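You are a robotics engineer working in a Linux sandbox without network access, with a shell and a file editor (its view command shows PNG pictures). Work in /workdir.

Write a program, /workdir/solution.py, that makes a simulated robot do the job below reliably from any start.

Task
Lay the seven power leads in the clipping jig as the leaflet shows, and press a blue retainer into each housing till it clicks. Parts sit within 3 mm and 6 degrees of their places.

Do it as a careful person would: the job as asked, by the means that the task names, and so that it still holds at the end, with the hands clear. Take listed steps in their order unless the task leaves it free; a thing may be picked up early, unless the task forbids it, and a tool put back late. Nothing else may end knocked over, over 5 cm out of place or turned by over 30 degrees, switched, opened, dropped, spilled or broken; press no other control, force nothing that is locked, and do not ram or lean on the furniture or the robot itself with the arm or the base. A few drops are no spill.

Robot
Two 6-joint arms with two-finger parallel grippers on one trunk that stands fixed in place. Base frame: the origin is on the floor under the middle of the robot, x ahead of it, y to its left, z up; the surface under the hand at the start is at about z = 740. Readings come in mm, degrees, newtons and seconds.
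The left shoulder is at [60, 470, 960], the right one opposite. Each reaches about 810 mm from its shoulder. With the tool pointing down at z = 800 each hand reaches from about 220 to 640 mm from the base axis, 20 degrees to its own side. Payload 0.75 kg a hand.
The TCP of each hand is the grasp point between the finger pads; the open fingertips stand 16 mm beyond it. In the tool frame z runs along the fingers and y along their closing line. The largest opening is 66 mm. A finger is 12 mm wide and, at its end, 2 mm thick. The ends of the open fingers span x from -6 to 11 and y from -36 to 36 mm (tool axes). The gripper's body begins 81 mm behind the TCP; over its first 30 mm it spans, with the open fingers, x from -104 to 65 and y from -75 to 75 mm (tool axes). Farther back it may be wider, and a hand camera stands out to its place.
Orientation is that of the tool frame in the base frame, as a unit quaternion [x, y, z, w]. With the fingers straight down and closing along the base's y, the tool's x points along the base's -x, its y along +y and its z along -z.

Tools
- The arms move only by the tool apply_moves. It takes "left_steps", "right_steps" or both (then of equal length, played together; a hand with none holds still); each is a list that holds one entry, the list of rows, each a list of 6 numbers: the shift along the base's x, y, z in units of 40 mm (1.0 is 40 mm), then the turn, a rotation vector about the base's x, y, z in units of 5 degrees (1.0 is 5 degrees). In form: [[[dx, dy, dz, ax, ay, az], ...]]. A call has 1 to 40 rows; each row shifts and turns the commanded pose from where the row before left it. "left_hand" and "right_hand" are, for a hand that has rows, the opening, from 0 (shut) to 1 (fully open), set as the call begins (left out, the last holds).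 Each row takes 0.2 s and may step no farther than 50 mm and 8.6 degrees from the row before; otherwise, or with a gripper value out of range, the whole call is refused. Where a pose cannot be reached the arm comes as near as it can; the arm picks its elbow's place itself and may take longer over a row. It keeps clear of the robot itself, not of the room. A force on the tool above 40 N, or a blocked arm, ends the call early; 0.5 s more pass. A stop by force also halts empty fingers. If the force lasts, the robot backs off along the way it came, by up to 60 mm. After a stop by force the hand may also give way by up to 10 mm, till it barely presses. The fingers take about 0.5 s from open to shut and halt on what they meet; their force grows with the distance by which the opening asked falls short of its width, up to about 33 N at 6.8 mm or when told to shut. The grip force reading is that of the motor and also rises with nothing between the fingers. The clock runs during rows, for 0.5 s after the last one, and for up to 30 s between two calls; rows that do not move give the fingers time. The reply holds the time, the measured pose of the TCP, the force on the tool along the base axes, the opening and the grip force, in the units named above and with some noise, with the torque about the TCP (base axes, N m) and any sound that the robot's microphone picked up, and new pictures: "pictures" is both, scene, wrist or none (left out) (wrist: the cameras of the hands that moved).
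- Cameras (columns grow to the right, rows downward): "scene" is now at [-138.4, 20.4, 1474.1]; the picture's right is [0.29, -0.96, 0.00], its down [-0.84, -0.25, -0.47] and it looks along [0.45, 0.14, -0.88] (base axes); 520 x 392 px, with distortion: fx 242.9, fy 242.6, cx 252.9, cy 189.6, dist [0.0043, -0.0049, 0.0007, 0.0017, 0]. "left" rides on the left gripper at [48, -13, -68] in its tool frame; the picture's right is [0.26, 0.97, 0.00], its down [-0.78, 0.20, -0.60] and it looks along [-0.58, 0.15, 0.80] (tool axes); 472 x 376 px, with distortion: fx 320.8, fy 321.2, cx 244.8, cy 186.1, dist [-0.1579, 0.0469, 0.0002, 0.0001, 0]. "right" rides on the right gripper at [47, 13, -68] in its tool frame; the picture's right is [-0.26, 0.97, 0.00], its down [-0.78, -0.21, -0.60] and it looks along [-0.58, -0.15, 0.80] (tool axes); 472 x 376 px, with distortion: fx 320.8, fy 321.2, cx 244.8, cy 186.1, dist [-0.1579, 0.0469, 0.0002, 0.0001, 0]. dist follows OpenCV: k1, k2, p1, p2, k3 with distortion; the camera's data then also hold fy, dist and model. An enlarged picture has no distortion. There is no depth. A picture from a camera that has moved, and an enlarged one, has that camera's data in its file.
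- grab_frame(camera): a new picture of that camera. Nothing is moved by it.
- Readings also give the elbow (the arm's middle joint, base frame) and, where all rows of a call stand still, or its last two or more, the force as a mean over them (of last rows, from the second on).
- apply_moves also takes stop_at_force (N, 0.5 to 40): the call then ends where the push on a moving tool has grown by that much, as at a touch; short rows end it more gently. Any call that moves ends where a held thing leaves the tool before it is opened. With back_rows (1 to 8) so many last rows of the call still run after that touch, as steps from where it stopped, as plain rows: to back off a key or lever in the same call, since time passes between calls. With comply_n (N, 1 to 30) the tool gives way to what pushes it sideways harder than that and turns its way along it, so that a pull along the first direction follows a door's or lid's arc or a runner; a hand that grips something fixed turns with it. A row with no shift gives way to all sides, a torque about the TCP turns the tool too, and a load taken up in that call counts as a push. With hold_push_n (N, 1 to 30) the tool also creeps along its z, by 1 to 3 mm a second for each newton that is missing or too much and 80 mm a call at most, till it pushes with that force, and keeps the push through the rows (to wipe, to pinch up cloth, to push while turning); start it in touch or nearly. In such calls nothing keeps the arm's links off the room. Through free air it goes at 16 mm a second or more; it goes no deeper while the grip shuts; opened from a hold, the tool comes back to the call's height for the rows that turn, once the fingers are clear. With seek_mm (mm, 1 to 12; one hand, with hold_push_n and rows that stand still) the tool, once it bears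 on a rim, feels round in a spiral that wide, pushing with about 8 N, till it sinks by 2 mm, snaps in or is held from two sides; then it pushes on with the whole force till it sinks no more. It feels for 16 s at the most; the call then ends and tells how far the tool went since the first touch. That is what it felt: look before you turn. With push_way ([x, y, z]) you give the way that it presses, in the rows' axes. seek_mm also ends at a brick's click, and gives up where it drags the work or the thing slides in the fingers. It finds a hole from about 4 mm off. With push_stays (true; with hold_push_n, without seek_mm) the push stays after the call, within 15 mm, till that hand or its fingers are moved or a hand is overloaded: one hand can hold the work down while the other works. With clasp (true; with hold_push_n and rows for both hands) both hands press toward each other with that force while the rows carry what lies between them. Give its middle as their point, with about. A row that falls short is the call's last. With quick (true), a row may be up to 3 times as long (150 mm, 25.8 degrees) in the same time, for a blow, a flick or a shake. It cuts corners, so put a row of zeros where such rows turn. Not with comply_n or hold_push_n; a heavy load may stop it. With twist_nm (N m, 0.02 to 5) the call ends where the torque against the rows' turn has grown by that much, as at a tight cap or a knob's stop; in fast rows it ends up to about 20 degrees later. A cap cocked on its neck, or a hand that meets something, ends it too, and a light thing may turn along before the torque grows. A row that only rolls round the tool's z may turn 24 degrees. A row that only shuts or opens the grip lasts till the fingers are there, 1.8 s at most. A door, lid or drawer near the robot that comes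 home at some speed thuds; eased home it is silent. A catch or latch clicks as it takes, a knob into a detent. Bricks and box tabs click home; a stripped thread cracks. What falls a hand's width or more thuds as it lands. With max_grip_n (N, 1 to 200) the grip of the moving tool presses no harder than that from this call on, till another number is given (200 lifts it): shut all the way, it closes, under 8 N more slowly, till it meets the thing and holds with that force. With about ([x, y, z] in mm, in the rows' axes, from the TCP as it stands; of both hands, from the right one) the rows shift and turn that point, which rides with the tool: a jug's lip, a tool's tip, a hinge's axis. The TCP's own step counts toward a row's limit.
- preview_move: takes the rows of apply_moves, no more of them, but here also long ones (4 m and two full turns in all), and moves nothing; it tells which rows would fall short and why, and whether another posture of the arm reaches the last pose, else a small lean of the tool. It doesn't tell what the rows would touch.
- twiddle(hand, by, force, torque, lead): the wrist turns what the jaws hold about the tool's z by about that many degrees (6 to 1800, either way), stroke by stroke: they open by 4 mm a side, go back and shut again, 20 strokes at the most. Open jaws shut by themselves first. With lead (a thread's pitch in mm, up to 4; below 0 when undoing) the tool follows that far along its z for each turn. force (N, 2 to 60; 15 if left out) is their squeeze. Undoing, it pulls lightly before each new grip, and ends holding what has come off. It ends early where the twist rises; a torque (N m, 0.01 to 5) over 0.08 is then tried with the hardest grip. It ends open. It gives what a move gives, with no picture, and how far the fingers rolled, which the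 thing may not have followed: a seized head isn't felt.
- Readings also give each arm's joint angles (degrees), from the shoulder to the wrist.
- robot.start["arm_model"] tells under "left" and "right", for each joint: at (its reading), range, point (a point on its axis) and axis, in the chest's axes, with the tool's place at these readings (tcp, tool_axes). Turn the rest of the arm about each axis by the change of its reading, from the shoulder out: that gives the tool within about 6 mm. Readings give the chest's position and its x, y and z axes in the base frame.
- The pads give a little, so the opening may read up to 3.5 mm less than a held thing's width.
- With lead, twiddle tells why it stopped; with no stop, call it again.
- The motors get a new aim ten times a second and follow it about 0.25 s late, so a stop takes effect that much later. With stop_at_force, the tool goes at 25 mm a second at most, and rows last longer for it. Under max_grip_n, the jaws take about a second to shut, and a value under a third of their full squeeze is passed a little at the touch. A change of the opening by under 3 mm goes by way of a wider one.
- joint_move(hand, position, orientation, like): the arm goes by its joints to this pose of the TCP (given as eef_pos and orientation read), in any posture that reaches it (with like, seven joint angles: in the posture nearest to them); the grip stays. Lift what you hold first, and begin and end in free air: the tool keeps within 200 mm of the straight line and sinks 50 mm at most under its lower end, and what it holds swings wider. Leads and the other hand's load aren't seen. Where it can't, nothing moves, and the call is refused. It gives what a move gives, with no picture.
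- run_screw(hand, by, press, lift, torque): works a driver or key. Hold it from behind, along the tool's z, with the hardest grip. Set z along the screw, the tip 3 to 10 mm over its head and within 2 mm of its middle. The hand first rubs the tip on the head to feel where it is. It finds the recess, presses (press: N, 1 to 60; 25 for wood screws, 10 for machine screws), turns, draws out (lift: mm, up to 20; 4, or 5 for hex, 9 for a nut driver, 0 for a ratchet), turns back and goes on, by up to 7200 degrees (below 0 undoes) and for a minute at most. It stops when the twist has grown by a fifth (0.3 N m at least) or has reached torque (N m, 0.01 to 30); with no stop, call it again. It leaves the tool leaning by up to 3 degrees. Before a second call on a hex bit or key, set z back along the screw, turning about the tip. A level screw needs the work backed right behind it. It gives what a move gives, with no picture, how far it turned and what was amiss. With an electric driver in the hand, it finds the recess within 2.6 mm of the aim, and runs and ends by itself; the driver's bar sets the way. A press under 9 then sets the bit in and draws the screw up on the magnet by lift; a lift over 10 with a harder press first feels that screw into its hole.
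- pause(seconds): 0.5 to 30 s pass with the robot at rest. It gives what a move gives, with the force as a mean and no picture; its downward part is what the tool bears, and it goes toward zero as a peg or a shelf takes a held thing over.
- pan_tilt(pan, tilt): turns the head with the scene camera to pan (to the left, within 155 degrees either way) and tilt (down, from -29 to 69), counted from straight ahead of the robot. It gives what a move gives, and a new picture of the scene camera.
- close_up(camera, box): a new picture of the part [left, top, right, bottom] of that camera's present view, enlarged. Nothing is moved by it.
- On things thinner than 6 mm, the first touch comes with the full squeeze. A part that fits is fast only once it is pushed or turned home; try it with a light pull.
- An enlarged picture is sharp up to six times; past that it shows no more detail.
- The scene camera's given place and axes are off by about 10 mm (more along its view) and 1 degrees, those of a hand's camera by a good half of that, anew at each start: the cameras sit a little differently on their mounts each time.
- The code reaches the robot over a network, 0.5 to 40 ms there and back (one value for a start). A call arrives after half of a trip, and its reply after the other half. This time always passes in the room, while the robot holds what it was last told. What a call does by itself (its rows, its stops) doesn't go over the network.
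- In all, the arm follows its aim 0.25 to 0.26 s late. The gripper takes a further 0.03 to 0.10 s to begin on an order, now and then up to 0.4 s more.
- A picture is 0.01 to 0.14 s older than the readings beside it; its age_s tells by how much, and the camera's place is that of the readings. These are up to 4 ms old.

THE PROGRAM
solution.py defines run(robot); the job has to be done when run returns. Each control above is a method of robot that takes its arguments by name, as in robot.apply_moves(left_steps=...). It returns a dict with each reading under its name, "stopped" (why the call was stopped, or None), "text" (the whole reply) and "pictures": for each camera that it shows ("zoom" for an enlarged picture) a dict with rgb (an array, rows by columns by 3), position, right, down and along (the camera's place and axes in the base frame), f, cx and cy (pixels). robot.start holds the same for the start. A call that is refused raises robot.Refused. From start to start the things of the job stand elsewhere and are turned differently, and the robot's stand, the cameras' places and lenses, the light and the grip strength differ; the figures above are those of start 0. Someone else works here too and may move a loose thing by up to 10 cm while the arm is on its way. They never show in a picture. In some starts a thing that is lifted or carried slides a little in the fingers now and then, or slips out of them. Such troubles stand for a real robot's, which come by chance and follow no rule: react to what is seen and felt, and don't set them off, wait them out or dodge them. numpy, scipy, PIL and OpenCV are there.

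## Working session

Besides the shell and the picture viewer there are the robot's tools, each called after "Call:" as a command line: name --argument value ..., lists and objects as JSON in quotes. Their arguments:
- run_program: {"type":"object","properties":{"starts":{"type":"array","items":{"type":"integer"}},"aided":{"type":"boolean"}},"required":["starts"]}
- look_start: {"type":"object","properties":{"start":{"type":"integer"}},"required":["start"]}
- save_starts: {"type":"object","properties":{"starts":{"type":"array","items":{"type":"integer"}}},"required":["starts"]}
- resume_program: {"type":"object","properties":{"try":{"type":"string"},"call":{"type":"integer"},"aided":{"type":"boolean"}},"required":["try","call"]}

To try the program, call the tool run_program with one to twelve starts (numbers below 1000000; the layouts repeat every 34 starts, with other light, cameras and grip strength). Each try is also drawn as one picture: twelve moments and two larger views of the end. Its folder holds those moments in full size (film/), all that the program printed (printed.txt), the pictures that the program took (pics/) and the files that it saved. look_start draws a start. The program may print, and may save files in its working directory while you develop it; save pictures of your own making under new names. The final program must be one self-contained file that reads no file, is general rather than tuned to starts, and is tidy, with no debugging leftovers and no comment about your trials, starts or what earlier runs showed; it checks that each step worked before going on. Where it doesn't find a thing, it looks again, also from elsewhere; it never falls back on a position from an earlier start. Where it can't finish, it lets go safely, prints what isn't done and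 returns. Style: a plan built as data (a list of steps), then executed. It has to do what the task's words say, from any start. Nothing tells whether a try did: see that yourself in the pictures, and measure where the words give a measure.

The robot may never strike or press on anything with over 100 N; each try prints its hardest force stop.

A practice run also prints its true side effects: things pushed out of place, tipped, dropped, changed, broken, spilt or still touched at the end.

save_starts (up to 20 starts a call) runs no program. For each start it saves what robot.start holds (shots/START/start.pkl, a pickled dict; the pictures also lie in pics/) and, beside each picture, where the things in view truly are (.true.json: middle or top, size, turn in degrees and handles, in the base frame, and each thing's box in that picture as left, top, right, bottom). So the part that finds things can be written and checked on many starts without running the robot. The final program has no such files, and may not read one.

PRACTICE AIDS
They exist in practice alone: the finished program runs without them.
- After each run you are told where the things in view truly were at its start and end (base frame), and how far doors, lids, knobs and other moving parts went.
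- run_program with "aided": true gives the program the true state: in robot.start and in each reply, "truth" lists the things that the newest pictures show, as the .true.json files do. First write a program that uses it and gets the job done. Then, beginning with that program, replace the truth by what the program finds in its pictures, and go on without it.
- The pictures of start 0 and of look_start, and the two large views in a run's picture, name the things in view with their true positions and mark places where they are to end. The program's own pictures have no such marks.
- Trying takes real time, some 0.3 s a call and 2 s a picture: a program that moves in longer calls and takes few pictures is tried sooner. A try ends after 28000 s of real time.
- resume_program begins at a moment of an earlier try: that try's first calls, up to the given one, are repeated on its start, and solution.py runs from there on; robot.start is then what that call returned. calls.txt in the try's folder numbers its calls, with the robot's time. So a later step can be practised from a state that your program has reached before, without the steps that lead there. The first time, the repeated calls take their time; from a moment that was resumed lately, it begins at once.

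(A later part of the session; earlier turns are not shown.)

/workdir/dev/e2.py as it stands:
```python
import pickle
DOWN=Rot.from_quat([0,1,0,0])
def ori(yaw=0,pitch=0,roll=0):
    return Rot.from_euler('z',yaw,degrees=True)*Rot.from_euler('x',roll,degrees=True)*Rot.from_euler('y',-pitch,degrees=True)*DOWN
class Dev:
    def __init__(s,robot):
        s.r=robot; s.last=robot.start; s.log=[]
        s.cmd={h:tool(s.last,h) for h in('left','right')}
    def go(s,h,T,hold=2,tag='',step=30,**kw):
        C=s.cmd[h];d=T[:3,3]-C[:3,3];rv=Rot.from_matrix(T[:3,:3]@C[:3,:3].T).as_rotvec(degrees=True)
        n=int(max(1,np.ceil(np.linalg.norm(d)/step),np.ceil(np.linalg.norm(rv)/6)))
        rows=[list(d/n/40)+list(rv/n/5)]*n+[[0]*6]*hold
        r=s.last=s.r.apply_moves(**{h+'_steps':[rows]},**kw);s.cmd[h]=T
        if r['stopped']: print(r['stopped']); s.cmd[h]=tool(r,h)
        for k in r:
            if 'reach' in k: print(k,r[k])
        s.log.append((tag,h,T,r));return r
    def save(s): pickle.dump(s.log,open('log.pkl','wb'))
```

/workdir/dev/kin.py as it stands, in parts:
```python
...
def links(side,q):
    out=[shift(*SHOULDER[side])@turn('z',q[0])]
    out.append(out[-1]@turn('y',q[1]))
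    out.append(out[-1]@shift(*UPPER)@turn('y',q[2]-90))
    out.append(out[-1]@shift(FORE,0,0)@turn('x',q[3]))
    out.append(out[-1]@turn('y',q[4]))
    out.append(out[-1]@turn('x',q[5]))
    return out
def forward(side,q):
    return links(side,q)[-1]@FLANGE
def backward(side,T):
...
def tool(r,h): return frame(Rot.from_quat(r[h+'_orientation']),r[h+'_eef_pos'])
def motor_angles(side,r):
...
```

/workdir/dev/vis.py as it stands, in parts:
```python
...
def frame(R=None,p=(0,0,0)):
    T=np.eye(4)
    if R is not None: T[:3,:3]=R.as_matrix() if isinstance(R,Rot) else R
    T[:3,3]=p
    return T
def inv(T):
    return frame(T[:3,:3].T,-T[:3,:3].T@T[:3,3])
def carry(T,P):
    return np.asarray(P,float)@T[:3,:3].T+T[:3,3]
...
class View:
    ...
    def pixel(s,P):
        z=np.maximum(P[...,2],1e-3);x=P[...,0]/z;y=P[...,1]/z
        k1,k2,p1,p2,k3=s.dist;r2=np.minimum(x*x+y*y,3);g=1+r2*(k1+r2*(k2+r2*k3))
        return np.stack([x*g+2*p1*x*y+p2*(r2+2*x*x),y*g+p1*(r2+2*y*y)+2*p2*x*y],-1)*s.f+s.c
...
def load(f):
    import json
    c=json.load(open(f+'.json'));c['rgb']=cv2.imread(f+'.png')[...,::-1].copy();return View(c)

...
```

View /tmp/a.png

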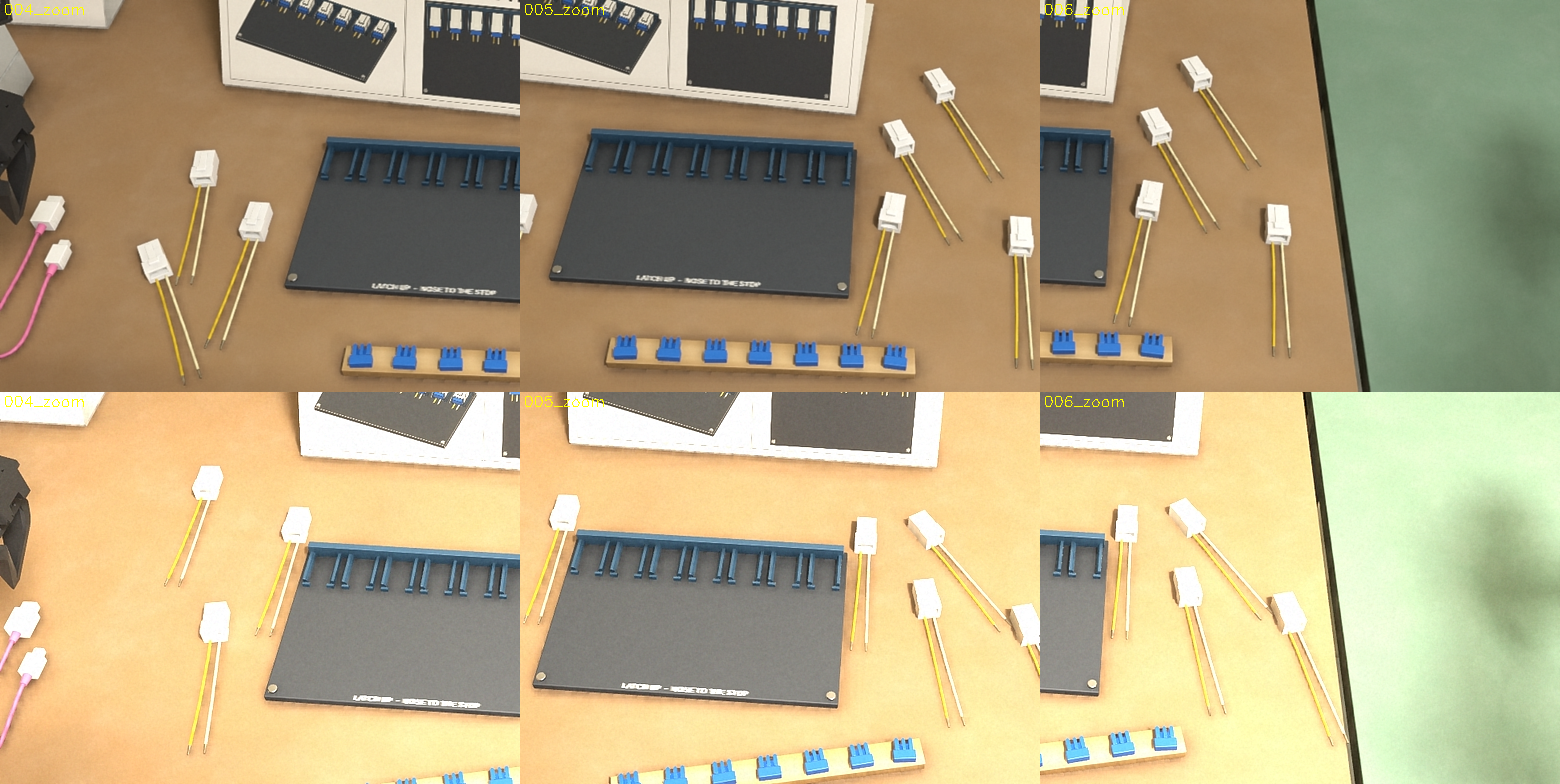

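View /tmp/b.png

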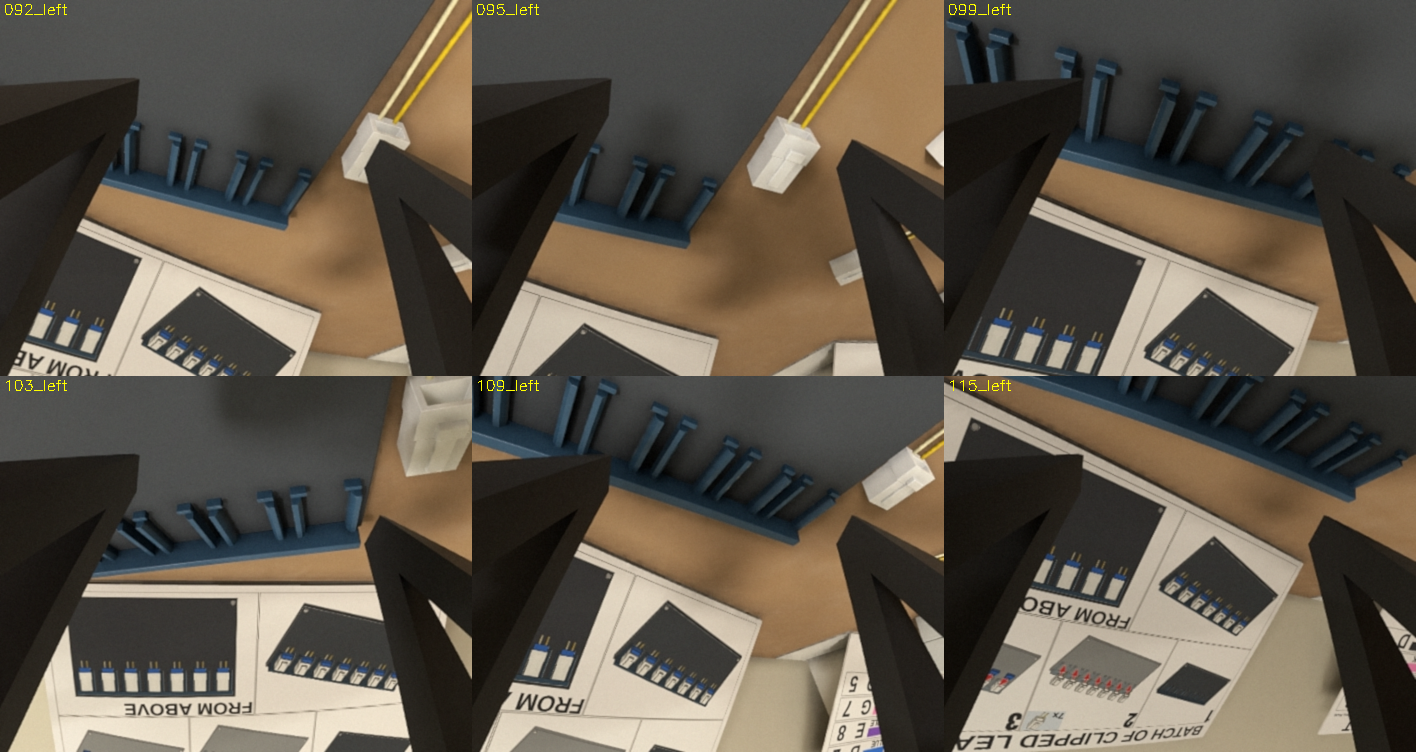

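```bash
cd /workdir; cat > /tmp/r10.py <<'E'
import sys;sys.path.insert(0,'dev')
exec(open('dev/vis.py').read());exec(open('dev/kin.py').read())
import pickle
np.set_printoptions(suppress=True,precision=2,linewidth=170,floatmode='fixed')
log=pickle.load(open('runs/010_start5/log.pkl','rb'))
h='right'
for i,(j,q,r) in enumerate(log):
    if j not in (2,4): continue
    m=motor_angles(h,r);L=links(h,m);p=np.array(r[h+'_eef_pos'])
    F=np.array(r[h+'_force']);M=np.array(r[h+'_torque'])
    tau=[]
    for k,ax in enumerate((2,1,1,0,1,0)):
        a=L[k][:3,ax];tau.append(a@(M+np.cross((p-L[k][:3,3])/1000,F)))
    print(j,m-log[0][1],' cmd %.2f'%(q-log[0][1])[j],'tau',np.array(tau),r['clock'])
print([k for k in log[0][2]]);print(log[0][2]['text'])
E
python3 /tmp/r10.py
```

```text
2 [-0.04  0.43  0.12  0.42 -0.08 -0.38]  cmd 0.00 tau [-0.17 -0.95 -0.07 -0.04  0.22  0.02] 2.4
2 [-0.05  0.43  0.22  0.43 -0.08 -0.38]  cmd 0.20 tau [-0.08 -1.84 -1.65 -0.22 -0.57  0.04] 3.2
2 [-0.05  0.43  0.46  0.33 -0.06 -0.28]  cmd 0.40 tau [-0.16 -1.46 -0.91 -0.10 -0.21  0.07] 3.9
2 [-0.04  0.47  0.65  0.26 -0.14 -0.28]  cmd 0.60 tau [-0.13 -1.74 -1.25 -0.20 -0.26  0.01] 4.6
2 [-0.07  0.45  0.91  0.15 -0.10 -0.15]  cmd 0.80 tau [ 0.33 -1.51 -1.46 -0.11 -0.46  0.03] 5.4
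2 [-0.05  0.48  1.10  0.15 -0.12 -0.06]  cmd 1.00 tau [-0.61 -1.43 -1.40 -0.26 -0.41  0.06] 6.1
2 [-0.04  0.48  1.37  0.05 -0.12  0.04]  cmd 1.20 tau [ 0.70 -1.16 -1.07 -0.02 -0.45 -0.01] 6.8
2 [-0.04  0.47  1.56 -0.04 -0.12  0.24]  cmd 1.40 tau [ 0.18 -1.55 -1.57 -0.19 -0.46  0.03] 7.6
2 [-0.06  0.75  1.57  0.28  0.39  0.02]  cmd 1.60 tau [-0.02 -0.13  1.39  0.18  0.89 -0.01] 8.3
2 [-0.04  0.85  1.51  0.23  0.47  0.03]  cmd 1.80 tau [ 0.19 -1.78 -1.86 -0.20 -0.60  0.05] 9.1
2 [-0.04  0.85  1.53  0.25  0.47  0.03]  cmd 1.60 tau [-0.07 -1.25 -0.44 -0.12  0.08  0.01] 9.8
2 [-0.03  0.86  1.68  0.21  0.06  0.00]  cmd 1.40 tau [ 0.10 -0.93 -1.71 -0.18 -0.78  0.06] 10.5
2 [-0.03  0.85  1.77  0.22 -0.13 -0.09]  cmd 1.20 tau [-0.30  0.49  0.83  0.01  0.36 -0.04] 11.2
2 [-0.03  0.85  1.62  0.34  0.14 -0.27]  cmd 1.00 tau [-1.17  0.52  2.26  0.05  1.41  0.01] 12.1
2 [-0.04  0.85  1.42  0.33  0.15 -0.28]  cmd 0.80 tau [-0.83  0.88  2.63  0.16  1.49 -0.02] 12.8
2 [-0.05  0.86  1.18  0.32  0.18 -0.26]  cmd 0.60 tau [-0.23  0.69  2.04  0.22  1.17 -0.02] 13.6
2 [-0.04  0.87  0.96  0.35  0.23 -0.24]  cmd 0.40 tau [-0.45  0.44  2.52  0.16  1.52 -0.06] 14.3
2 [-0.04  0.87  0.95  0.35  0.23 -0.24]  cmd 0.20 tau [-0.27  0.91  1.77  0.15  0.88 -0.03] 15.0
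2 [-0.03  0.87  0.85  0.15  0.25  0.03]  cmd 0.00 tau [-0.44  0.13  1.60  0.17  1.22  0.02] 15.8
2 [-0.03  0.87  0.47  0.14  0.22  0.02]  cmd -0.20 tau [-1.03  0.16  2.30  0.08  1.55 -0.00] 16.5
2 [-0.04  0.86  0.00  0.22  0.46 -0.18]  cmd -0.40 tau [-0.56  0.30  2.25  0.12  1.53 -0.06] 17.2
2 [-0.02  0.85 -0.36  0.34  0.62 -0.26]  cmd -0.60 tau [-0.31  0.61  1.53  0.13  0.98 -0.02] 18.1
2 [-0.02  0.87 -0.40  0.35  0.63 -0.27]  cmd -0.80 tau [-1.10  0.98  2.98  0.15  1.84 -0.05] 18.8
2 [-0.03  0.86 -0.42  0.14  0.09 -0.17]  cmd -1.00 tau [-0.15  0.98  2.05  0.28  1.07  0.01] 19.6
4 [-0.03  0.86 -0.43  0.12  0.07 -0.10]  cmd 0.15 tau [-0.27  0.16  0.78  0.02  0.53 -0.01] 20.3
4 [-0.02  0.86 -0.42  0.06  0.07 -0.08]  cmd 0.30 tau [-0.45 -0.24  0.32 -0.02  0.47  0.02] 21.0
4 [-0.02  0.87 -0.42  0.11  0.34  0.03]  cmd 0.45 tau [-0.28  0.56  1.69  0.28  0.90  0.06] 21.8
4 [-0.02  0.87 -0.43  0.13  0.43  0.03]  cmd 0.60 tau [-0.29  0.54  1.50  0.24  0.76  0.06] 22.5
4 [-0.02  0.87 -0.43  0.02  0.41  0.01]  cmd 0.75 tau [ 0.63 -0.72 -1.39  0.02 -0.78  0.06] 23.2
4 [-0.04  0.86 -0.44  0.35  0.43 -0.26]  cmd 0.90 tau [ 0.37  0.38  0.08  0.02 -0.17 -0.05] 24.0
4 [-0.03  0.86 -0.43  0.25  1.06 -0.14]  cmd 1.05 tau [-0.02  0.77  2.17  0.39  1.13  0.03] 24.8
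4 [-0.04  0.86 -0.51  0.23  1.19 -0.15]  cmd 1.20 tau [-0.34  0.41  1.80  0.25  1.12  0.04] 25.5
4 [-0.04  0.86 -0.52  0.23  1.18 -0.16]  cmd 1.35 tau [-0.64 -0.28  1.38  0.14  1.07  0.07] 26.3
4 [-0.05  0.90 -0.57  0.12  1.31  0.13]  cmd 1.50 tau [-0.38  0.12  0.71  0.09  0.36  0.03] 27.1
4 [-0.04  0.91 -0.58  0.12  1.50  0.12]  cmd 1.35 tau [-0.49  0.82  2.37  0.30  1.33  0.04] 27.8
4 [-0.06  0.91 -0.59  0.13  1.13 -0.18]  cmd 1.20 tau [-0.38 -0.41  0.40 -0.12  0.59 -0.06] 28.6
4 [-0.06  0.91 -0.58  0.15  1.10 -0.17]  cmd 1.05 tau [ 0.34  0.42  1.37  0.20  0.85 -0.01] 29.3
4 [-0.05  0.89 -0.59  0.13  1.06  0.04]  cmd 0.90 tau [ 0.32 -0.24 -0.17  0.09  0.04  0.03] 30.1
4 [-0.04  0.89 -0.66  0.14  1.06 -0.00]  cmd 0.75 tau [-0.78  0.58  2.78  0.22  1.73  0.01] 30.8
4 [-0.03  0.89 -0.66  0.12  0.76 -0.19]  cmd 0.60 tau [-0.28 -0.29  0.21 -0.10  0.41 -0.03] 31.5
4 [-0.03  0.90 -0.66  0.12  0.75 -0.19]  cmd 0.45 tau [ 0.24 -0.45  0.24  0.01  0.37 -0.03] 32.2
4 [-0.04  0.90 -0.74  0.22  0.75 -0.28]  cmd 0.30 tau [-0.62  0.46  2.56  0.24  1.69  0.04] 33.0
4 [-0.04  0.91 -0.76  0.22  0.74 -0.18]  cmd 0.15 tau [-0.46  0.57  2.30  0.23  1.48  0.01] 33.8
4 [-0.05  0.92 -0.78  0.21  0.71 -0.18]  cmd 0.00 tau [-1.26  1.03  2.79  0.14  1.69 -0.00] 34.6
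4 [-0.04  0.92 -0.81  0.22  0.62 -0.38]  cmd -0.15 tau [-0.06 -0.06  0.83  0.01  0.75 -0.03] 35.3
4 [-0.03  0.93 -0.82  0.16 -0.17  0.04]  cmd -0.30 tau [ 0.69 -0.61 -1.50 -0.05 -0.82  0.02] 36.0
4 [-0.03  0.93 -0.82  0.17 -0.18  0.04]  cmd -0.45 tau [-0.01 -0.36 -0.47 -0.09 -0.19 -0.02] 36.8
4 [-0.02  0.92 -0.71  0.14 -0.60  0.11]  cmd -0.60 tau [ 0.13 -1.43 -2.19 -0.30 -0.95  0.01] 37.5
['stopped', 'text', 'clock', 'left_eef_pos', 'left_orientation', 'left_force', 'left_torque', 'left_gripper_width', 'left_grasp_force', 'left_joint angles', 'left_elbow', 'right_eef_pos', 'right_orientation', 'right_force', 'right_torque', 'right_gripper_width', 'right_grasp_force', 'right_joint angles', 'right_elbow', "right joints allow a turn about the tool's z of", 'chest position', 'chest axes', 'head pan, tilt', 'pictures']
clock: 2.4
left_eef_pos: [440.2, 331.0, 1016.3]
left_orientation: [0.001, 1.0, 0.002, -0.006]
left_force: [4.2, -1.7, 1.1]
left_torque: [0.06, 0.17, 0.01]
left_gripper_width: 66.0
left_grasp_force: 0.0
left_joint angles: [20.1, 9.6, 0.0, 86.1, 0.1, 85.1, 19.9]
left_elbow: [162.0, 432.9, 1246.1]
right_eef_pos: [537.5, -121.4, 823.3]
right_orientation: [-0.002, 0.967, -0.003, 0.253]
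right_force: [-1.5, -1.5, 2.0]
right_torque: [0.07, -0.02, 0.02]
right_gripper_width: 66.0
right_grasp_force: 0.0
right_joint angles: [42.6, 43.6, 0.0, 73.9, -28.7, 44.0, 60.0]
right_elbow: [243.9, -301.0, 1136.0]
right joints allow a turn about the tool's z of: [110.0, -230.0]
chest position: [-0.0, -0.2, 959.8]
chest axes: [[1.0, 0.0, 0.0], [0.0, 1.0, 0.0], [0.0, 0.0, 1.0]]
head pan, tilt: [22.6, 43.6]
```

```bash
cd /workdir; cat > /tmp/r10.py <<'E'
import sys;sys.path.insert(0,'dev')
exec(open('dev/vis.py').read());exec(open('dev/kin.py').read())
import pickle
np.set_printoptions(suppress=True,precision=2,linewidth=170,floatmode='fixed',sign=' ')
log=pickle.load(open('runs/010_start5/log.pkl','rb'))
h='right'
q0=backward(h,frame(Rot.from_euler('y',-30,degrees=True)*Rot.from_quat([0,1,0,0]),(540,-120,830)))
t=0
for i,(j,q,r) in enumerate(log):
    m=motor_angles(h,r)
    C=forward(h,q);M=forward(h,m)
    if j in (2,3,1,0) and (j==2 and i<12 or j!=2): print(j,'cmd %5.2f'%(q-q0)[j],m-q,'dp',M[:3,3]-C[:3,3],'dr',Rot.from_matrix(M[:3,:3]@C[:3,:3].T).as_rotvec(degrees=True),'%.1f'%(r['clock']-t))
    t=r['clock']
E
python3 /tmp/r10.py
```

```text
2 cmd  0.20 [-0.04  0.43  0.12  0.42 -0.08 -0.38] dp [-1.65 -0.68 -5.48] dr [-0.23  0.62  0.14] 2.4
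2 cmd  0.40 [-0.05  0.43  0.02  0.43 -0.08 -0.38] dp [-1.19 -0.42 -4.90] dr [-0.14  0.55  0.12] 0.8
2 cmd  0.60 [-0.05  0.43  0.06  0.33 -0.06 -0.28] dp [-1.17 -0.77 -5.02] dr [-0.21  0.53  0.07] 0.7
2 cmd  0.80 [-0.04  0.47  0.05  0.26 -0.14 -0.28] dp [-1.05 -0.53 -5.22] dr [-0.22  0.47  0.15] 0.7
2 cmd  1.00 [-0.07  0.45  0.11  0.15 -0.10 -0.15] dp [-0.96 -1.23 -5.31] dr [-0.28  0.45  0.03] 0.8
2 cmd  1.20 [-0.05  0.48  0.10  0.15 -0.12 -0.06] dp [-1.06 -1.04 -5.53] dr [-0.23  0.46 -0.01] 0.7
2 cmd  1.40 [-0.04  0.48  0.17  0.05 -0.12  0.04] dp [-1.23 -1.32 -5.78] dr [-0.29  0.44 -0.05] 0.7
2 cmd  1.60 [-0.04  0.47  0.16 -0.04 -0.12  0.24] dp [-1.02 -1.46 -5.63] dr [-0.25  0.38 -0.19] 0.8
2 cmd  1.80 [-0.06  0.75 -0.03  0.28  0.39  0.02] dp [-2.04 -2.49 -7.93] dr [-0.59  0.88 -0.38] 0.7
2 cmd  2.00 [-0.04  0.85 -0.29  0.23  0.47  0.03] dp [-1.33 -1.82 -7.51] dr [-0.57  0.78 -0.37] 0.8
2 cmd  1.80 [-0.04  0.85 -0.07  0.25  0.47  0.03] dp [-2.28 -2.68 -8.86] dr [-0.72  0.96 -0.39] 0.7
2 cmd  1.60 [-0.03  0.86  0.28  0.21  0.06  0.00] dp [ -3.04  -2.70 -10.51] dr [-0.68  0.99 -0.16] 0.7
3 cmd  0.15 [-0.03  0.93  0.30  0.01 -0.01  0.05] dp [ -2.53  -2.71 -11.45] dr [-0.79  0.90 -0.07] 0.7
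3 cmd  0.30 [-0.04  0.92  0.32  0.16  0.09 -0.16] dp [ -3.01  -2.99 -11.74] dr [-0.88  1.06 -0.01] 0.8
3 cmd  0.45 [-0.03  0.93  0.30 -0.00  0.11 -0.10] dp [ -2.72  -3.15 -11.57] dr [-0.97  0.96  0.00] 0.7
3 cmd  0.60 [-0.03  0.92  0.33 -0.16  0.09 -0.09] dp [ -2.48  -3.36 -11.44] dr [-1.06  0.87  0.08] 0.7
3 cmd  0.75 [-0.02  0.92  0.34  0.41  0.01 -0.25] dp [ -3.54  -2.36 -11.99] dr [-0.71  1.18  0.01] 0.8
3 cmd  0.90 [-0.02  0.92  0.34  0.33  0.01 -0.27] dp [ -3.38  -2.45 -11.93] dr [-0.77  1.13  0.06] 0.7
3 cmd  1.05 [-0.02  0.92  0.35  0.18  0.00 -0.27] dp [ -3.12  -2.72 -11.86] dr [-0.88  1.04  0.12] 0.7
3 cmd  1.20 [-0.04  0.92  0.46  0.04 -0.02 -0.29] dp [ -3.15  -3.32 -12.24] dr [-1.03  1.02  0.20] 0.8
3 cmd  1.35 [-0.04  0.92  0.46 -0.10  0.01 -0.26] dp [ -2.98  -3.55 -12.18] dr [-1.14  0.95  0.23] 0.7
3 cmd  1.50 [-0.03  0.93  0.46  0.35  0.10 -0.17] dp [ -3.96  -3.27 -12.80] dr [-0.87  1.28 -0.08] 0.8
3 cmd  1.35 [-0.02  0.93  0.48  0.30 -0.12 -0.08] dp [ -3.70  -2.69 -12.73] dr [-0.71  1.16 -0.04] 0.7
3 cmd  1.20 [-0.02  0.93  0.50  0.45 -0.11 -0.08] dp [ -4.05  -2.59 -12.98] dr [-0.63  1.27 -0.11] 0.7
3 cmd  1.05 [-0.02  0.94  0.48  0.09 -0.12  0.33] dp [ -3.35  -2.95 -12.61] dr [-0.65  1.05 -0.30] 0.8
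3 cmd  0.90 [-0.03  0.94  0.49  0.23 -0.11  0.33] dp [ -3.61  -2.85 -12.77] dr [-0.57  1.14 -0.37] 0.7
3 cmd  0.75 [-0.03  0.94  0.51  0.01 -0.20  0.34] dp [ -3.17  -2.95 -12.62] dr [-0.66  0.98 -0.24] 0.7
3 cmd  0.60 [-0.02  0.93  0.52  0.16 -0.19  0.24] dp [ -3.51  -2.75 -12.79] dr [-0.61  1.08 -0.22] 0.8
3 cmd  0.45 [-0.02  0.94  0.51  0.29 -0.19  0.13] dp [ -3.71  -2.60 -12.93] dr [-0.59  1.15 -0.18] 0.7
3 cmd  0.30 [-0.02  0.94  0.51  0.44 -0.19  0.13] dp [ -3.98  -2.42 -13.09] dr [-0.49  1.24 -0.25] 0.7
3 cmd  0.15 [-0.04  0.94  0.48  0.28 -0.20  0.11] dp [ -3.43  -2.63 -12.75] dr [-0.57  1.12 -0.18] 0.8
3 cmd  0.00 [-0.05  0.93  0.50  0.45 -0.22 -0.06] dp [ -3.72  -2.46 -12.92] dr [-0.54  1.21 -0.10] 0.7
3 cmd -0.15 [-0.03  0.93  0.53  0.08 -0.17  0.21] dp [ -3.35  -3.01 -12.71] dr [-0.70  1.04 -0.17] 0.7
3 cmd -0.30 [-0.03  0.93  0.51  0.26 -0.09  0.24] dp [ -3.71  -2.94 -12.85] dr [-0.61  1.17 -0.31] 0.8
3 cmd -0.45 [-0.04  0.92  0.51  0.18 -0.10  0.10] dp [ -3.50  -3.04 -12.73] dr [-0.72  1.11 -0.16] 0.7
3 cmd -0.60 [-0.02  0.93  0.56  0.23 -0.10  0.02] dp [ -3.91  -3.06 -13.17] dr [-0.77  1.19 -0.09] 0.7
1 cmd  0.25 [-0.03  0.67  0.56  0.32  0.23  0.01] dp [ -4.08  -3.64 -10.81] dr [-0.79  1.21 -0.28] 0.8
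1 cmd  0.50 [-0.03  0.43  0.55  0.12  0.22  0.01] dp [-3.29 -3.48 -8.10] dr [-0.75  0.91 -0.19] 0.7
1 cmd  0.75 [-0.03  0.18  0.56 -0.17 -0.20  0.31] dp [-1.77 -2.18 -4.90] dr [-0.31  0.35 -0.13] 0.8
1 cmd  1.00 [-0.02  0.32  0.48 -0.29 -0.15  0.42] dp [-1.61 -2.38 -5.78] dr [-0.41  0.35 -0.19] 0.7
1 cmd  1.25 [-0.05  0.36  0.46 -0.09 -0.14 -0.06] dp [-1.84 -2.38 -6.27] dr [-0.54  0.48  0.11] 0.7
1 cmd  1.50 [-0.01  0.62  0.51  0.28 -0.07 -0.24] dp [-3.52 -2.53 -9.59] dr [-0.65  0.97  0.09] 0.8
1 cmd  1.75 [-0.03  0.47  0.43  0.18 -0.15 -0.08] dp [-2.54 -2.04 -7.43] dr [-0.42  0.70  0.01] 0.7
1 cmd  2.00 [-0.09  0.50  0.53  0.29 -0.19 -0.11] dp [-2.78 -2.71 -8.36] dr [-0.41  0.84 -0.06] 0.7
1 cmd  2.25 [-0.03  0.42  0.46  0.19 -0.15 -0.10] dp [-2.68 -2.03 -7.14] dr [-0.41  0.70  0.03] 0.8
1 cmd  2.50 [-0.02  0.70  0.42  0.20  0.04 -0.14] dp [-3.39 -2.97 -9.89] dr [-0.73  0.96 -0.01] 0.7
1 cmd  2.25 [-0.05  0.95  0.42  0.25  0.34 -0.25] dp [ -4.28  -4.44 -12.68] dr [-1.14  1.32 -0.10] 0.7
1 cmd  2.00 [-0.04  1.21  0.38  0.28  0.34 -0.25] dp [ -4.70  -4.65 -15.15] dr [-1.27  1.50 -0.11] 0.8
1 cmd  1.75 [-0.04  1.45  0.34  0.16  0.37 -0.06] dp [ -4.80  -5.20 -17.37] dr [-1.43  1.60 -0.23] 0.7
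1 cmd  1.50 [-0.03  1.69  0.18  0.26  0.57 -0.24] dp [ -5.14  -5.37 -19.19] dr [-1.65  1.81 -0.19] 0.7
1 cmd  1.25 [-0.02  1.94  0.18  0.28  0.06 -0.25] dp [ -4.87  -4.09 -21.38] dr [-1.42  1.76  0.03] 0.8
1 cmd  1.00 [-0.01  2.17  0.15  0.49  0.15 -0.53] dp [ -5.69  -4.31 -23.88] dr [-1.63  2.07  0.16] 0.8
1 cmd  0.75 [-0.03  2.17  0.15  0.21  0.12 -0.36] dp [ -4.97  -4.63 -23.58] dr [-1.70  1.89  0.13] 0.7
1 cmd  0.50 [-0.03  2.23  0.22  0.42  0.10 -0.37] dp [ -5.69  -4.62 -24.91] dr [-1.65  2.11  0.05] 0.8
1 cmd  0.25 [-0.03  2.31  0.19  0.60  0.16 -0.35] dp [ -6.01  -4.57 -25.78] dr [-1.59  2.28 -0.08] 0.7
1 cmd  0.00 [-0.03  2.41  0.20  0.05  0.24  0.02] dp [ -5.31  -5.57 -26.42] dr [-1.91  2.07 -0.18] 0.8
1 cmd -0.25 [-0.04  2.55  0.24  0.04  0.40 -0.06] dp [ -5.84  -6.45 -28.19] dr [-2.20  2.27 -0.18] 0.7
1 cmd -0.50 [-0.03  2.62  0.03  0.16  0.68 -0.15] dp [ -5.65  -6.39 -28.03] dr [-2.28  2.37 -0.28] 0.7
1 cmd -0.75 [-0.03  2.52 -0.11  0.74  0.37 -0.80] dp [ -5.46  -3.97 -26.65] dr [-1.84  2.40  0.17] 0.8
1 cmd -1.00 [-0.03  2.39  0.05  0.58  0.31 -0.67] dp [ -5.41  -4.23 -26.05] dr [-1.84  2.29  0.16] 0.8
0 cmd  0.10 [-0.14  2.38  0.02  0.66  0.33 -0.66] dp [ -4.78  -5.05 -25.88] dr [-1.78  2.33 -0.01] 0.7
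0 cmd  0.20 [-0.23  2.39 -0.06  0.67  0.43 -0.56] dp [ -4.06  -5.82 -25.56] dr [-1.75  2.32 -0.23] 0.8
0 cmd  0.30 [-0.21  2.40 -0.10  0.62  0.56 -0.56] dp [ -4.14  -5.94 -25.54] dr [-1.86  2.33 -0.25] 0.7
0 cmd  0.40 [-0.24  2.40 -0.13  0.66  0.54 -0.45] dp [ -3.86  -6.00 -25.35] dr [-1.74  2.33 -0.39] 0.7
0 cmd  0.50 [-0.29  2.33 -0.14  0.79  0.59 -0.63] dp [ -3.69  -6.29 -24.78] dr [-1.74  2.37 -0.36] 0.8
0 cmd  0.60 [-0.35  2.32 -0.16  0.79  0.59 -0.66] dp [ -3.21  -6.75 -24.54] dr [-1.74  2.35 -0.39] 0.7
0 cmd  0.70 [-0.39  2.22 -0.04  0.86  0.49 -0.69] dp [ -3.22  -6.96 -24.23] dr [-1.65  2.35 -0.39] 0.8
0 cmd  0.80 [-0.12  2.22 -0.08  0.52  0.48 -0.44] dp [ -4.12  -4.87 -23.55] dr [-1.71  2.10 -0.18] 0.8
0 cmd  0.90 [-0.15  2.16 -0.03  0.46  0.49 -0.34] dp [ -3.90  -5.35 -23.23] dr [-1.71  2.06 -0.28] 0.7
0 cmd  1.00 [-0.25  2.15 -0.00  0.43  0.20 -0.35] dp [ -2.91  -5.44 -23.05] dr [-1.53  1.92 -0.23] 0.7
0 cmd  0.90 [-0.15  2.13  0.02  0.44  0.16 -0.34] dp [ -3.55  -4.50 -22.89] dr [-1.49  1.91 -0.12] 0.8
0 cmd  0.80 [-0.05  2.12  0.06  0.47  0.00 -0.44] dp [ -4.13  -3.23 -22.92] dr [-1.41  1.86  0.12] 0.7
0 cmd  0.70 [ 0.05  2.10  0.11  0.44 -0.08 -0.53] dp [ -4.79  -2.34 -22.90] dr [-1.44  1.83  0.35] 0.7
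0 cmd  0.60 [ 0.16  2.09  0.10  0.36  0.23 -0.26] dp [ -5.67  -2.44 -22.91] dr [-1.57  1.92  0.12] 0.8
0 cmd  0.50 [ 0.23  2.06  0.09  0.34  0.32 -0.24] dp [ -6.12  -2.03 -22.62] dr [-1.61  1.93  0.14] 0.7
0 cmd  0.40 [ 0.24  1.98  0.19  0.27  0.27 -0.35] dp [ -6.27  -2.13 -22.30] dr [-1.69  1.88  0.30] 0.7
0 cmd  0.30 [ 0.18  1.99  0.16  0.38  0.23 -0.46] dp [ -5.93  -2.24 -22.21] dr [-1.62  1.91  0.30] 0.8
0 cmd  0.20 [ 0.18  1.97  0.15  0.40  0.26 -0.56] dp [ -5.97  -2.25 -22.10] dr [-1.67  1.92  0.37] 0.7
0 cmd  0.10 [ 0.10  1.92  0.26  0.33 -0.03 -0.16] dp [ -5.26  -2.42 -21.85] dr [-1.32  1.78  0.11] 0.9
0 cmd  0.00 [ 0.20  1.91  0.23  0.35  0.04 -0.34] dp [ -5.87  -1.65 -21.66] dr [-1.43  1.80  0.32] 0.8
0 cmd -0.10 [ 0.02  1.92  0.21  0.48  0.06 -0.67] dp [ -4.95  -3.04 -21.81] dr [-1.51  1.88  0.35] 0.7
0 cmd -0.20 [ 0.09  1.91  0.19  0.46  0.07 -0.67] dp [ -5.31  -2.36 -21.63] dr [-1.52  1.86  0.44] 0.8
0 cmd -0.30 [ 0.18  1.88  0.17  0.47  0.44 -0.52] dp [ -6.25  -2.62 -21.43] dr [-1.67  2.01  0.22] 0.7
0 cmd -0.40 [ 0.28  1.87  0.16  0.36  0.44 -0.43] dp [ -6.64  -1.76 -21.15] dr [-1.67  1.93  0.30] 0.7
```

```bash
cd /workdir/dev; cat > e1.py <<'E'
def run(robot):
    d=Dev(robot)
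    T=frame(ori(),(330,-480,930))
    robot.joint_move(hand='right',position=T[:3,3].tolist(),orientation=ori().as_quat().tolist())
    r=robot.pan_tilt(pan=20,tilt=50);v=View(r['pictures']['scene'])
    p=np.array([420.,130,1000]);y=p+(0,80,0)-v.T[:3,3];y/=np.linalg.norm(y)
    z=np.array([0.3,-1,-0.2]);z-=y*(z@y);z/=np.linalg.norm(z)
    for sg in (1,-1):
        R=Rot.from_matrix(np.c_[np.cross(sg*y,z),sg*y,z])
        try: r=robot.joint_move(hand='left',position=p.tolist(),orientation=R.as_quat().tolist())
        except robot.Refused as e: print(e);continue
        r=robot.apply_moves(left_steps=[[[0]*6]*3],left_hand=0.35)
        u=v.pixel(carry(inv(v.T),p-80*z))
        d.log.append((r,robot.close_up(camera='scene',box=[int(u[0]-65),int(u[1]-49),int(u[0]+65),int(u[1]+49)])))
    d.save()
E
cat vis.py kin.py e2.py e1.py > ../solution.py
```

```text
(no output)
```

Call:
run_program --starts '[14]'

```text
start 14: the program ran to its end; ended at 11 s after 8 calls; force stops 0; side effects: none; picture: runs/011_start14/film.png
truly, at the start (base frame, mm): power lead middle [537.0, 307.0, 750.0], turned -90.0 degrees; power lead middle [403.0, 353.0, 750.0], turned -80.0 degrees; power lead middle [591.0, 419.0, 750.0], turned -88.0 degrees; power lead middle [530.0, -15.0, 750.0], turned -90.0 degrees; power lead middle [451.0, -80.0, 750.0], turned -79.0 degrees; power lead middle [545.0, -84.0, 750.0], turned -56.0 degrees; power lead middle [427.0, -179.0, 750.0], turned -74.0 degrees; power lead retainer middle [238.0, 176.0, 754.0], turned -74.0 degrees; power lead retainer middle [246.0, 138.0, 754.0], turned -79.0 degrees; power lead retainer middle [255.0, 98.0, 754.0], turned -75.0 degrees; power lead retainer middle [263.0, 59.0,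 754.0], turned -77.0 degrees; power lead retainer middle [272.0, 20.0, 754.0], turned -75.0 degrees; power lead retainer middle [281.0, -19.0, 754.0], turned -76.0 degrees; power lead retainer middle [289.0, -57.0, 754.0], turned -84.0 degrees; retainer rest middle [263.0, 59.0, 745.0], turned -78.0 degrees; pink lead small plug middle [351.0, 514.0, 746.0], turned -90.0 degrees
truly, at the end (base frame, mm): power lead middle [537.0, 307.0, 750.0], turned -90.0 degrees; power lead middle [403.0, 353.0, 750.0], turned -80.0 degrees; power lead middle [591.0, 419.0, 750.0], turned -88.0 degrees; power lead middle [530.0, -15.0, 750.0], turned -90.0 degrees; power lead middle [451.0, -80.0, 750.0], turned -79.0 degrees; power lead middle [545.0, -84.0, 750.0], turned -56.0 degrees; power lead middle [427.0, -179.0, 750.0], turned -74.0 degrees; power lead retainer middle [238.0, 176.0, 754.0], turned -74.0 degrees; power lead retainer middle [246.0, 138.0, 754.0], turned -79.0 degrees; power lead retainer middle [255.0, 98.0, 754.0], turned -75.0 degrees; power lead retainer middle [263.0, 59.0, 754.0], turned -77.0 degrees; power lead retainer middle [272.0, 20.0, 754.0], turned -75.0 degrees; power lead retainer middle [281.0, -19.0, 754.0], turned -76.0 degrees; power lead retainer middle [289.0, -57.0, 754.0], turned -84.0 degrees; fuse rack middle [480.0, -608.0, 751.0], turned -90.0 degrees; retainer rest middle [263.0, 59.0, 745.0], turned -78.0 degrees
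```

```bash
cd /workdir; cat > /tmp/g.py <<'E'
import sys;sys.path.insert(0,'dev')
exec(open('dev/vis.py').read());exec(open('dev/kin.py').read())
import pickle
ims=[]
for r,z in pickle.load(open('runs/011_start14/log.pkl','rb')):
    v=View(z['pictures']['zoom']);T=inv(v.T)@tool(r,'left')
    Z,X=np.meshgrid(np.arange(-220,40,1/3),np.arange(-130,130,1/3))
    uv=v.pixel(carry(T,np.stack([X,0*X,Z],-1))).astype(np.float32)
    im=cv2.remap(((v.rgb[...,::-1]/255.)**0.6*255).astype(np.uint8),uv[...,0],uv[...,1],cv2.INTER_CUBIC)
    for k in range(-220,41,20): cv2.line(im,((k+220)*3,0),((k+220)*3,780),(0,255,0) if k else (0,0,255),1);cv2.putText(im,str(k),((k+220)*3,12),0,0.4,(0,0,255))
    for k in range(-120,121,20): cv2.line(im,(0,(k+130)*3),(780,(k+130)*3),(0,255,0) if k else (0,0,255),1);cv2.putText(im,str(k),(0,(k+130)*3),0,0.4,(0,0,255))
    ims.append(im)
cv2.imwrite('/tmp/a.png',np.hstack(ims))
E
python3 /tmp/g.py; cat runs/011_start14/printed.txt
```

```text
(no output)
```

View /tmp/a.png

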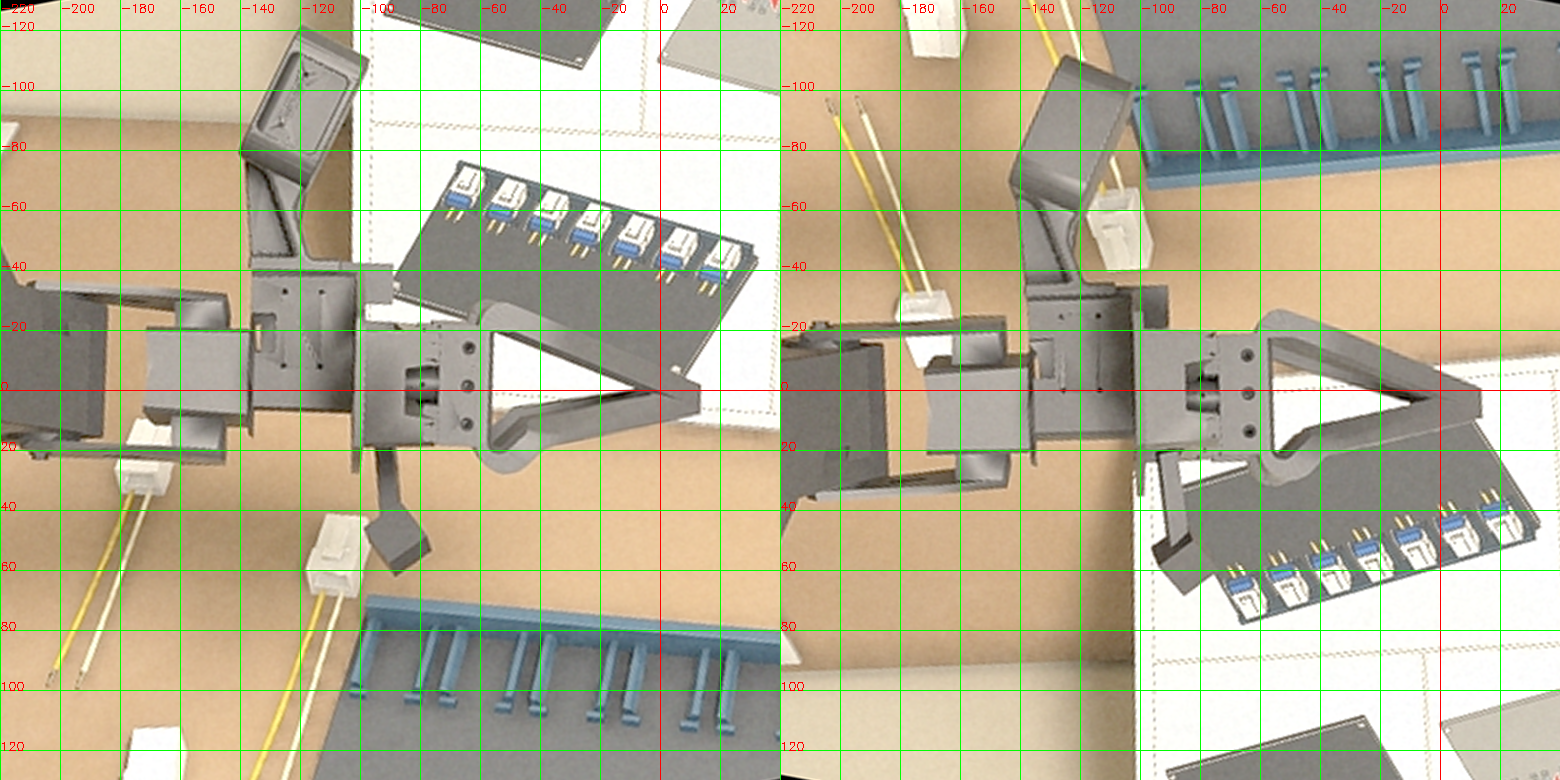

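```bash
cd /workdir/dev; cat > e1.py <<'E'
def run(robot):
    h='right';log=[]
    T=frame(ori(0,30),(540,-120,830))
    def jm(T): return robot.joint_move(hand=h,position=T[:3,3].tolist(),orientation=Rot.from_matrix(T[:3,:3]).as_quat().tolist())
    r=jm(T);aim=T
    q=backward(h,T)
    def to(qs,tag):
        nonlocal aim
        rows=[]
        for x in qs:
            C=forward(h,x)
            rows.append(np.r_[(C[:3,3]-aim[:3,3])/40,Rot.from_matrix(C[:3,:3]@aim[:3,:3].T).as_rotvec(degrees=True)/5].tolist());aim=C
        r=robot.apply_moves(right_steps=[rows]);log.append((tag,qs[-1].copy(),r))
    for j,st in((3,.15),(4,.15),(2,.2)):
        for k in [1]*7+[-1]*7:
            q[j]+=k*st;aim=forward(h,q);log.append((j,q.copy(),jm(aim)))
    for j,st in((3,.15),(4,.15)):
        for k in [1]*7+[-1]*7:
            q[j]+=k*st;to([q+(0,0,0,0,0,2),q,q],10+j)
    pickle.dump(log,open('log.pkl','wb'))
E
cat vis.py kin.py e2.py e1.py > ../solution.py
```

```text
(no output)
```

Call:
run_program --starts '[5]'

```text
start 5: the program ran to its end; ended at 65 s after 71 calls; force stops 0; side effects: none; picture: runs/012_start5/film.png
truly, at the start (base frame, mm): power lead middle [445.0, 333.0, 750.0], turned -90.0 degrees; power lead middle [393.0, 411.0, 750.0], turned -57.0 degrees; power lead middle [511.0, 403.0, 750.0], turned -80.0 degrees; power lead middle [473.0, -34.0, 750.0], turned -99.0 degrees; power lead middle [575.0, -44.0, 750.0], turned -66.0 degrees; power lead middle [659.0, -88.0, 750.0], turned -64.0 degrees; power lead middle [452.0, -160.0, 750.0], turned -91.0 degrees; power lead retainer middle [311.0, 197.0, 754.0], turned -85.0 degrees; power lead retainer middle [312.0, 158.0, 754.0], turned -89.0 degrees; power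 lead retainer middle [313.0, 117.0, 754.0], turned -85.0 degrees; power lead retainer middle [314.0, 78.0, 754.0], turned -88.0 degrees; power lead retainer middle [315.0, 37.0, 754.0], turned -85.0 degrees; power lead retainer middle [317.0, -3.0, 754.0], turned -86.0 degrees; power lead retainer middle [318.0, -41.0, 754.0], turned -94.0 degrees; pink lead small plug middle [401.0, 514.0, 746.0], turned -90.0 degrees; pink lead large plug middle [450.0, 544.0, 747.0], turned -90.0 degrees
truly, at the end (base frame, mm): power lead middle [445.0, 333.0, 750.0], turned -90.0 degrees; power lead middle [393.0, 411.0, 750.0], turned -57.0 degrees; power lead middle [511.0, 403.0, 750.0], turned -80.0 degrees; power lead middle [473.0, -34.0, 750.0], turned -99.0 degrees; power lead middle [575.0, -44.0, 750.0], turned -66.0 degrees; power lead middle [659.0, -88.0, 750.0], turned -64.0 degrees; power lead middle [452.0, -160.0, 750.0], turned -91.0 degrees; power lead retainer middle [311.0, 197.0, 754.0], turned -85.0 degrees; power lead retainer middle [312.0, 158.0, 754.0], turned -89.0 degrees; power lead retainer middle [313.0, 117.0, 754.0], turned -85.0 degrees; power lead retainer middle [314.0, 78.0, 754.0], turned -88.0 degrees; power lead retainer middle [315.0, 37.0, 754.0], turned -85.0 degrees; power lead retainer middle [317.0, -3.0, 754.0], turned -86.0 degrees; power lead retainer middle [318.0, -41.0, 754.0], turned -94.0 degrees; retainer rest middle [314.0, 78.0, 745.0], turned -88.0 degrees; pink lead small plug middle [401.0, 514.0, 746.0], turned -90.0 degrees
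```

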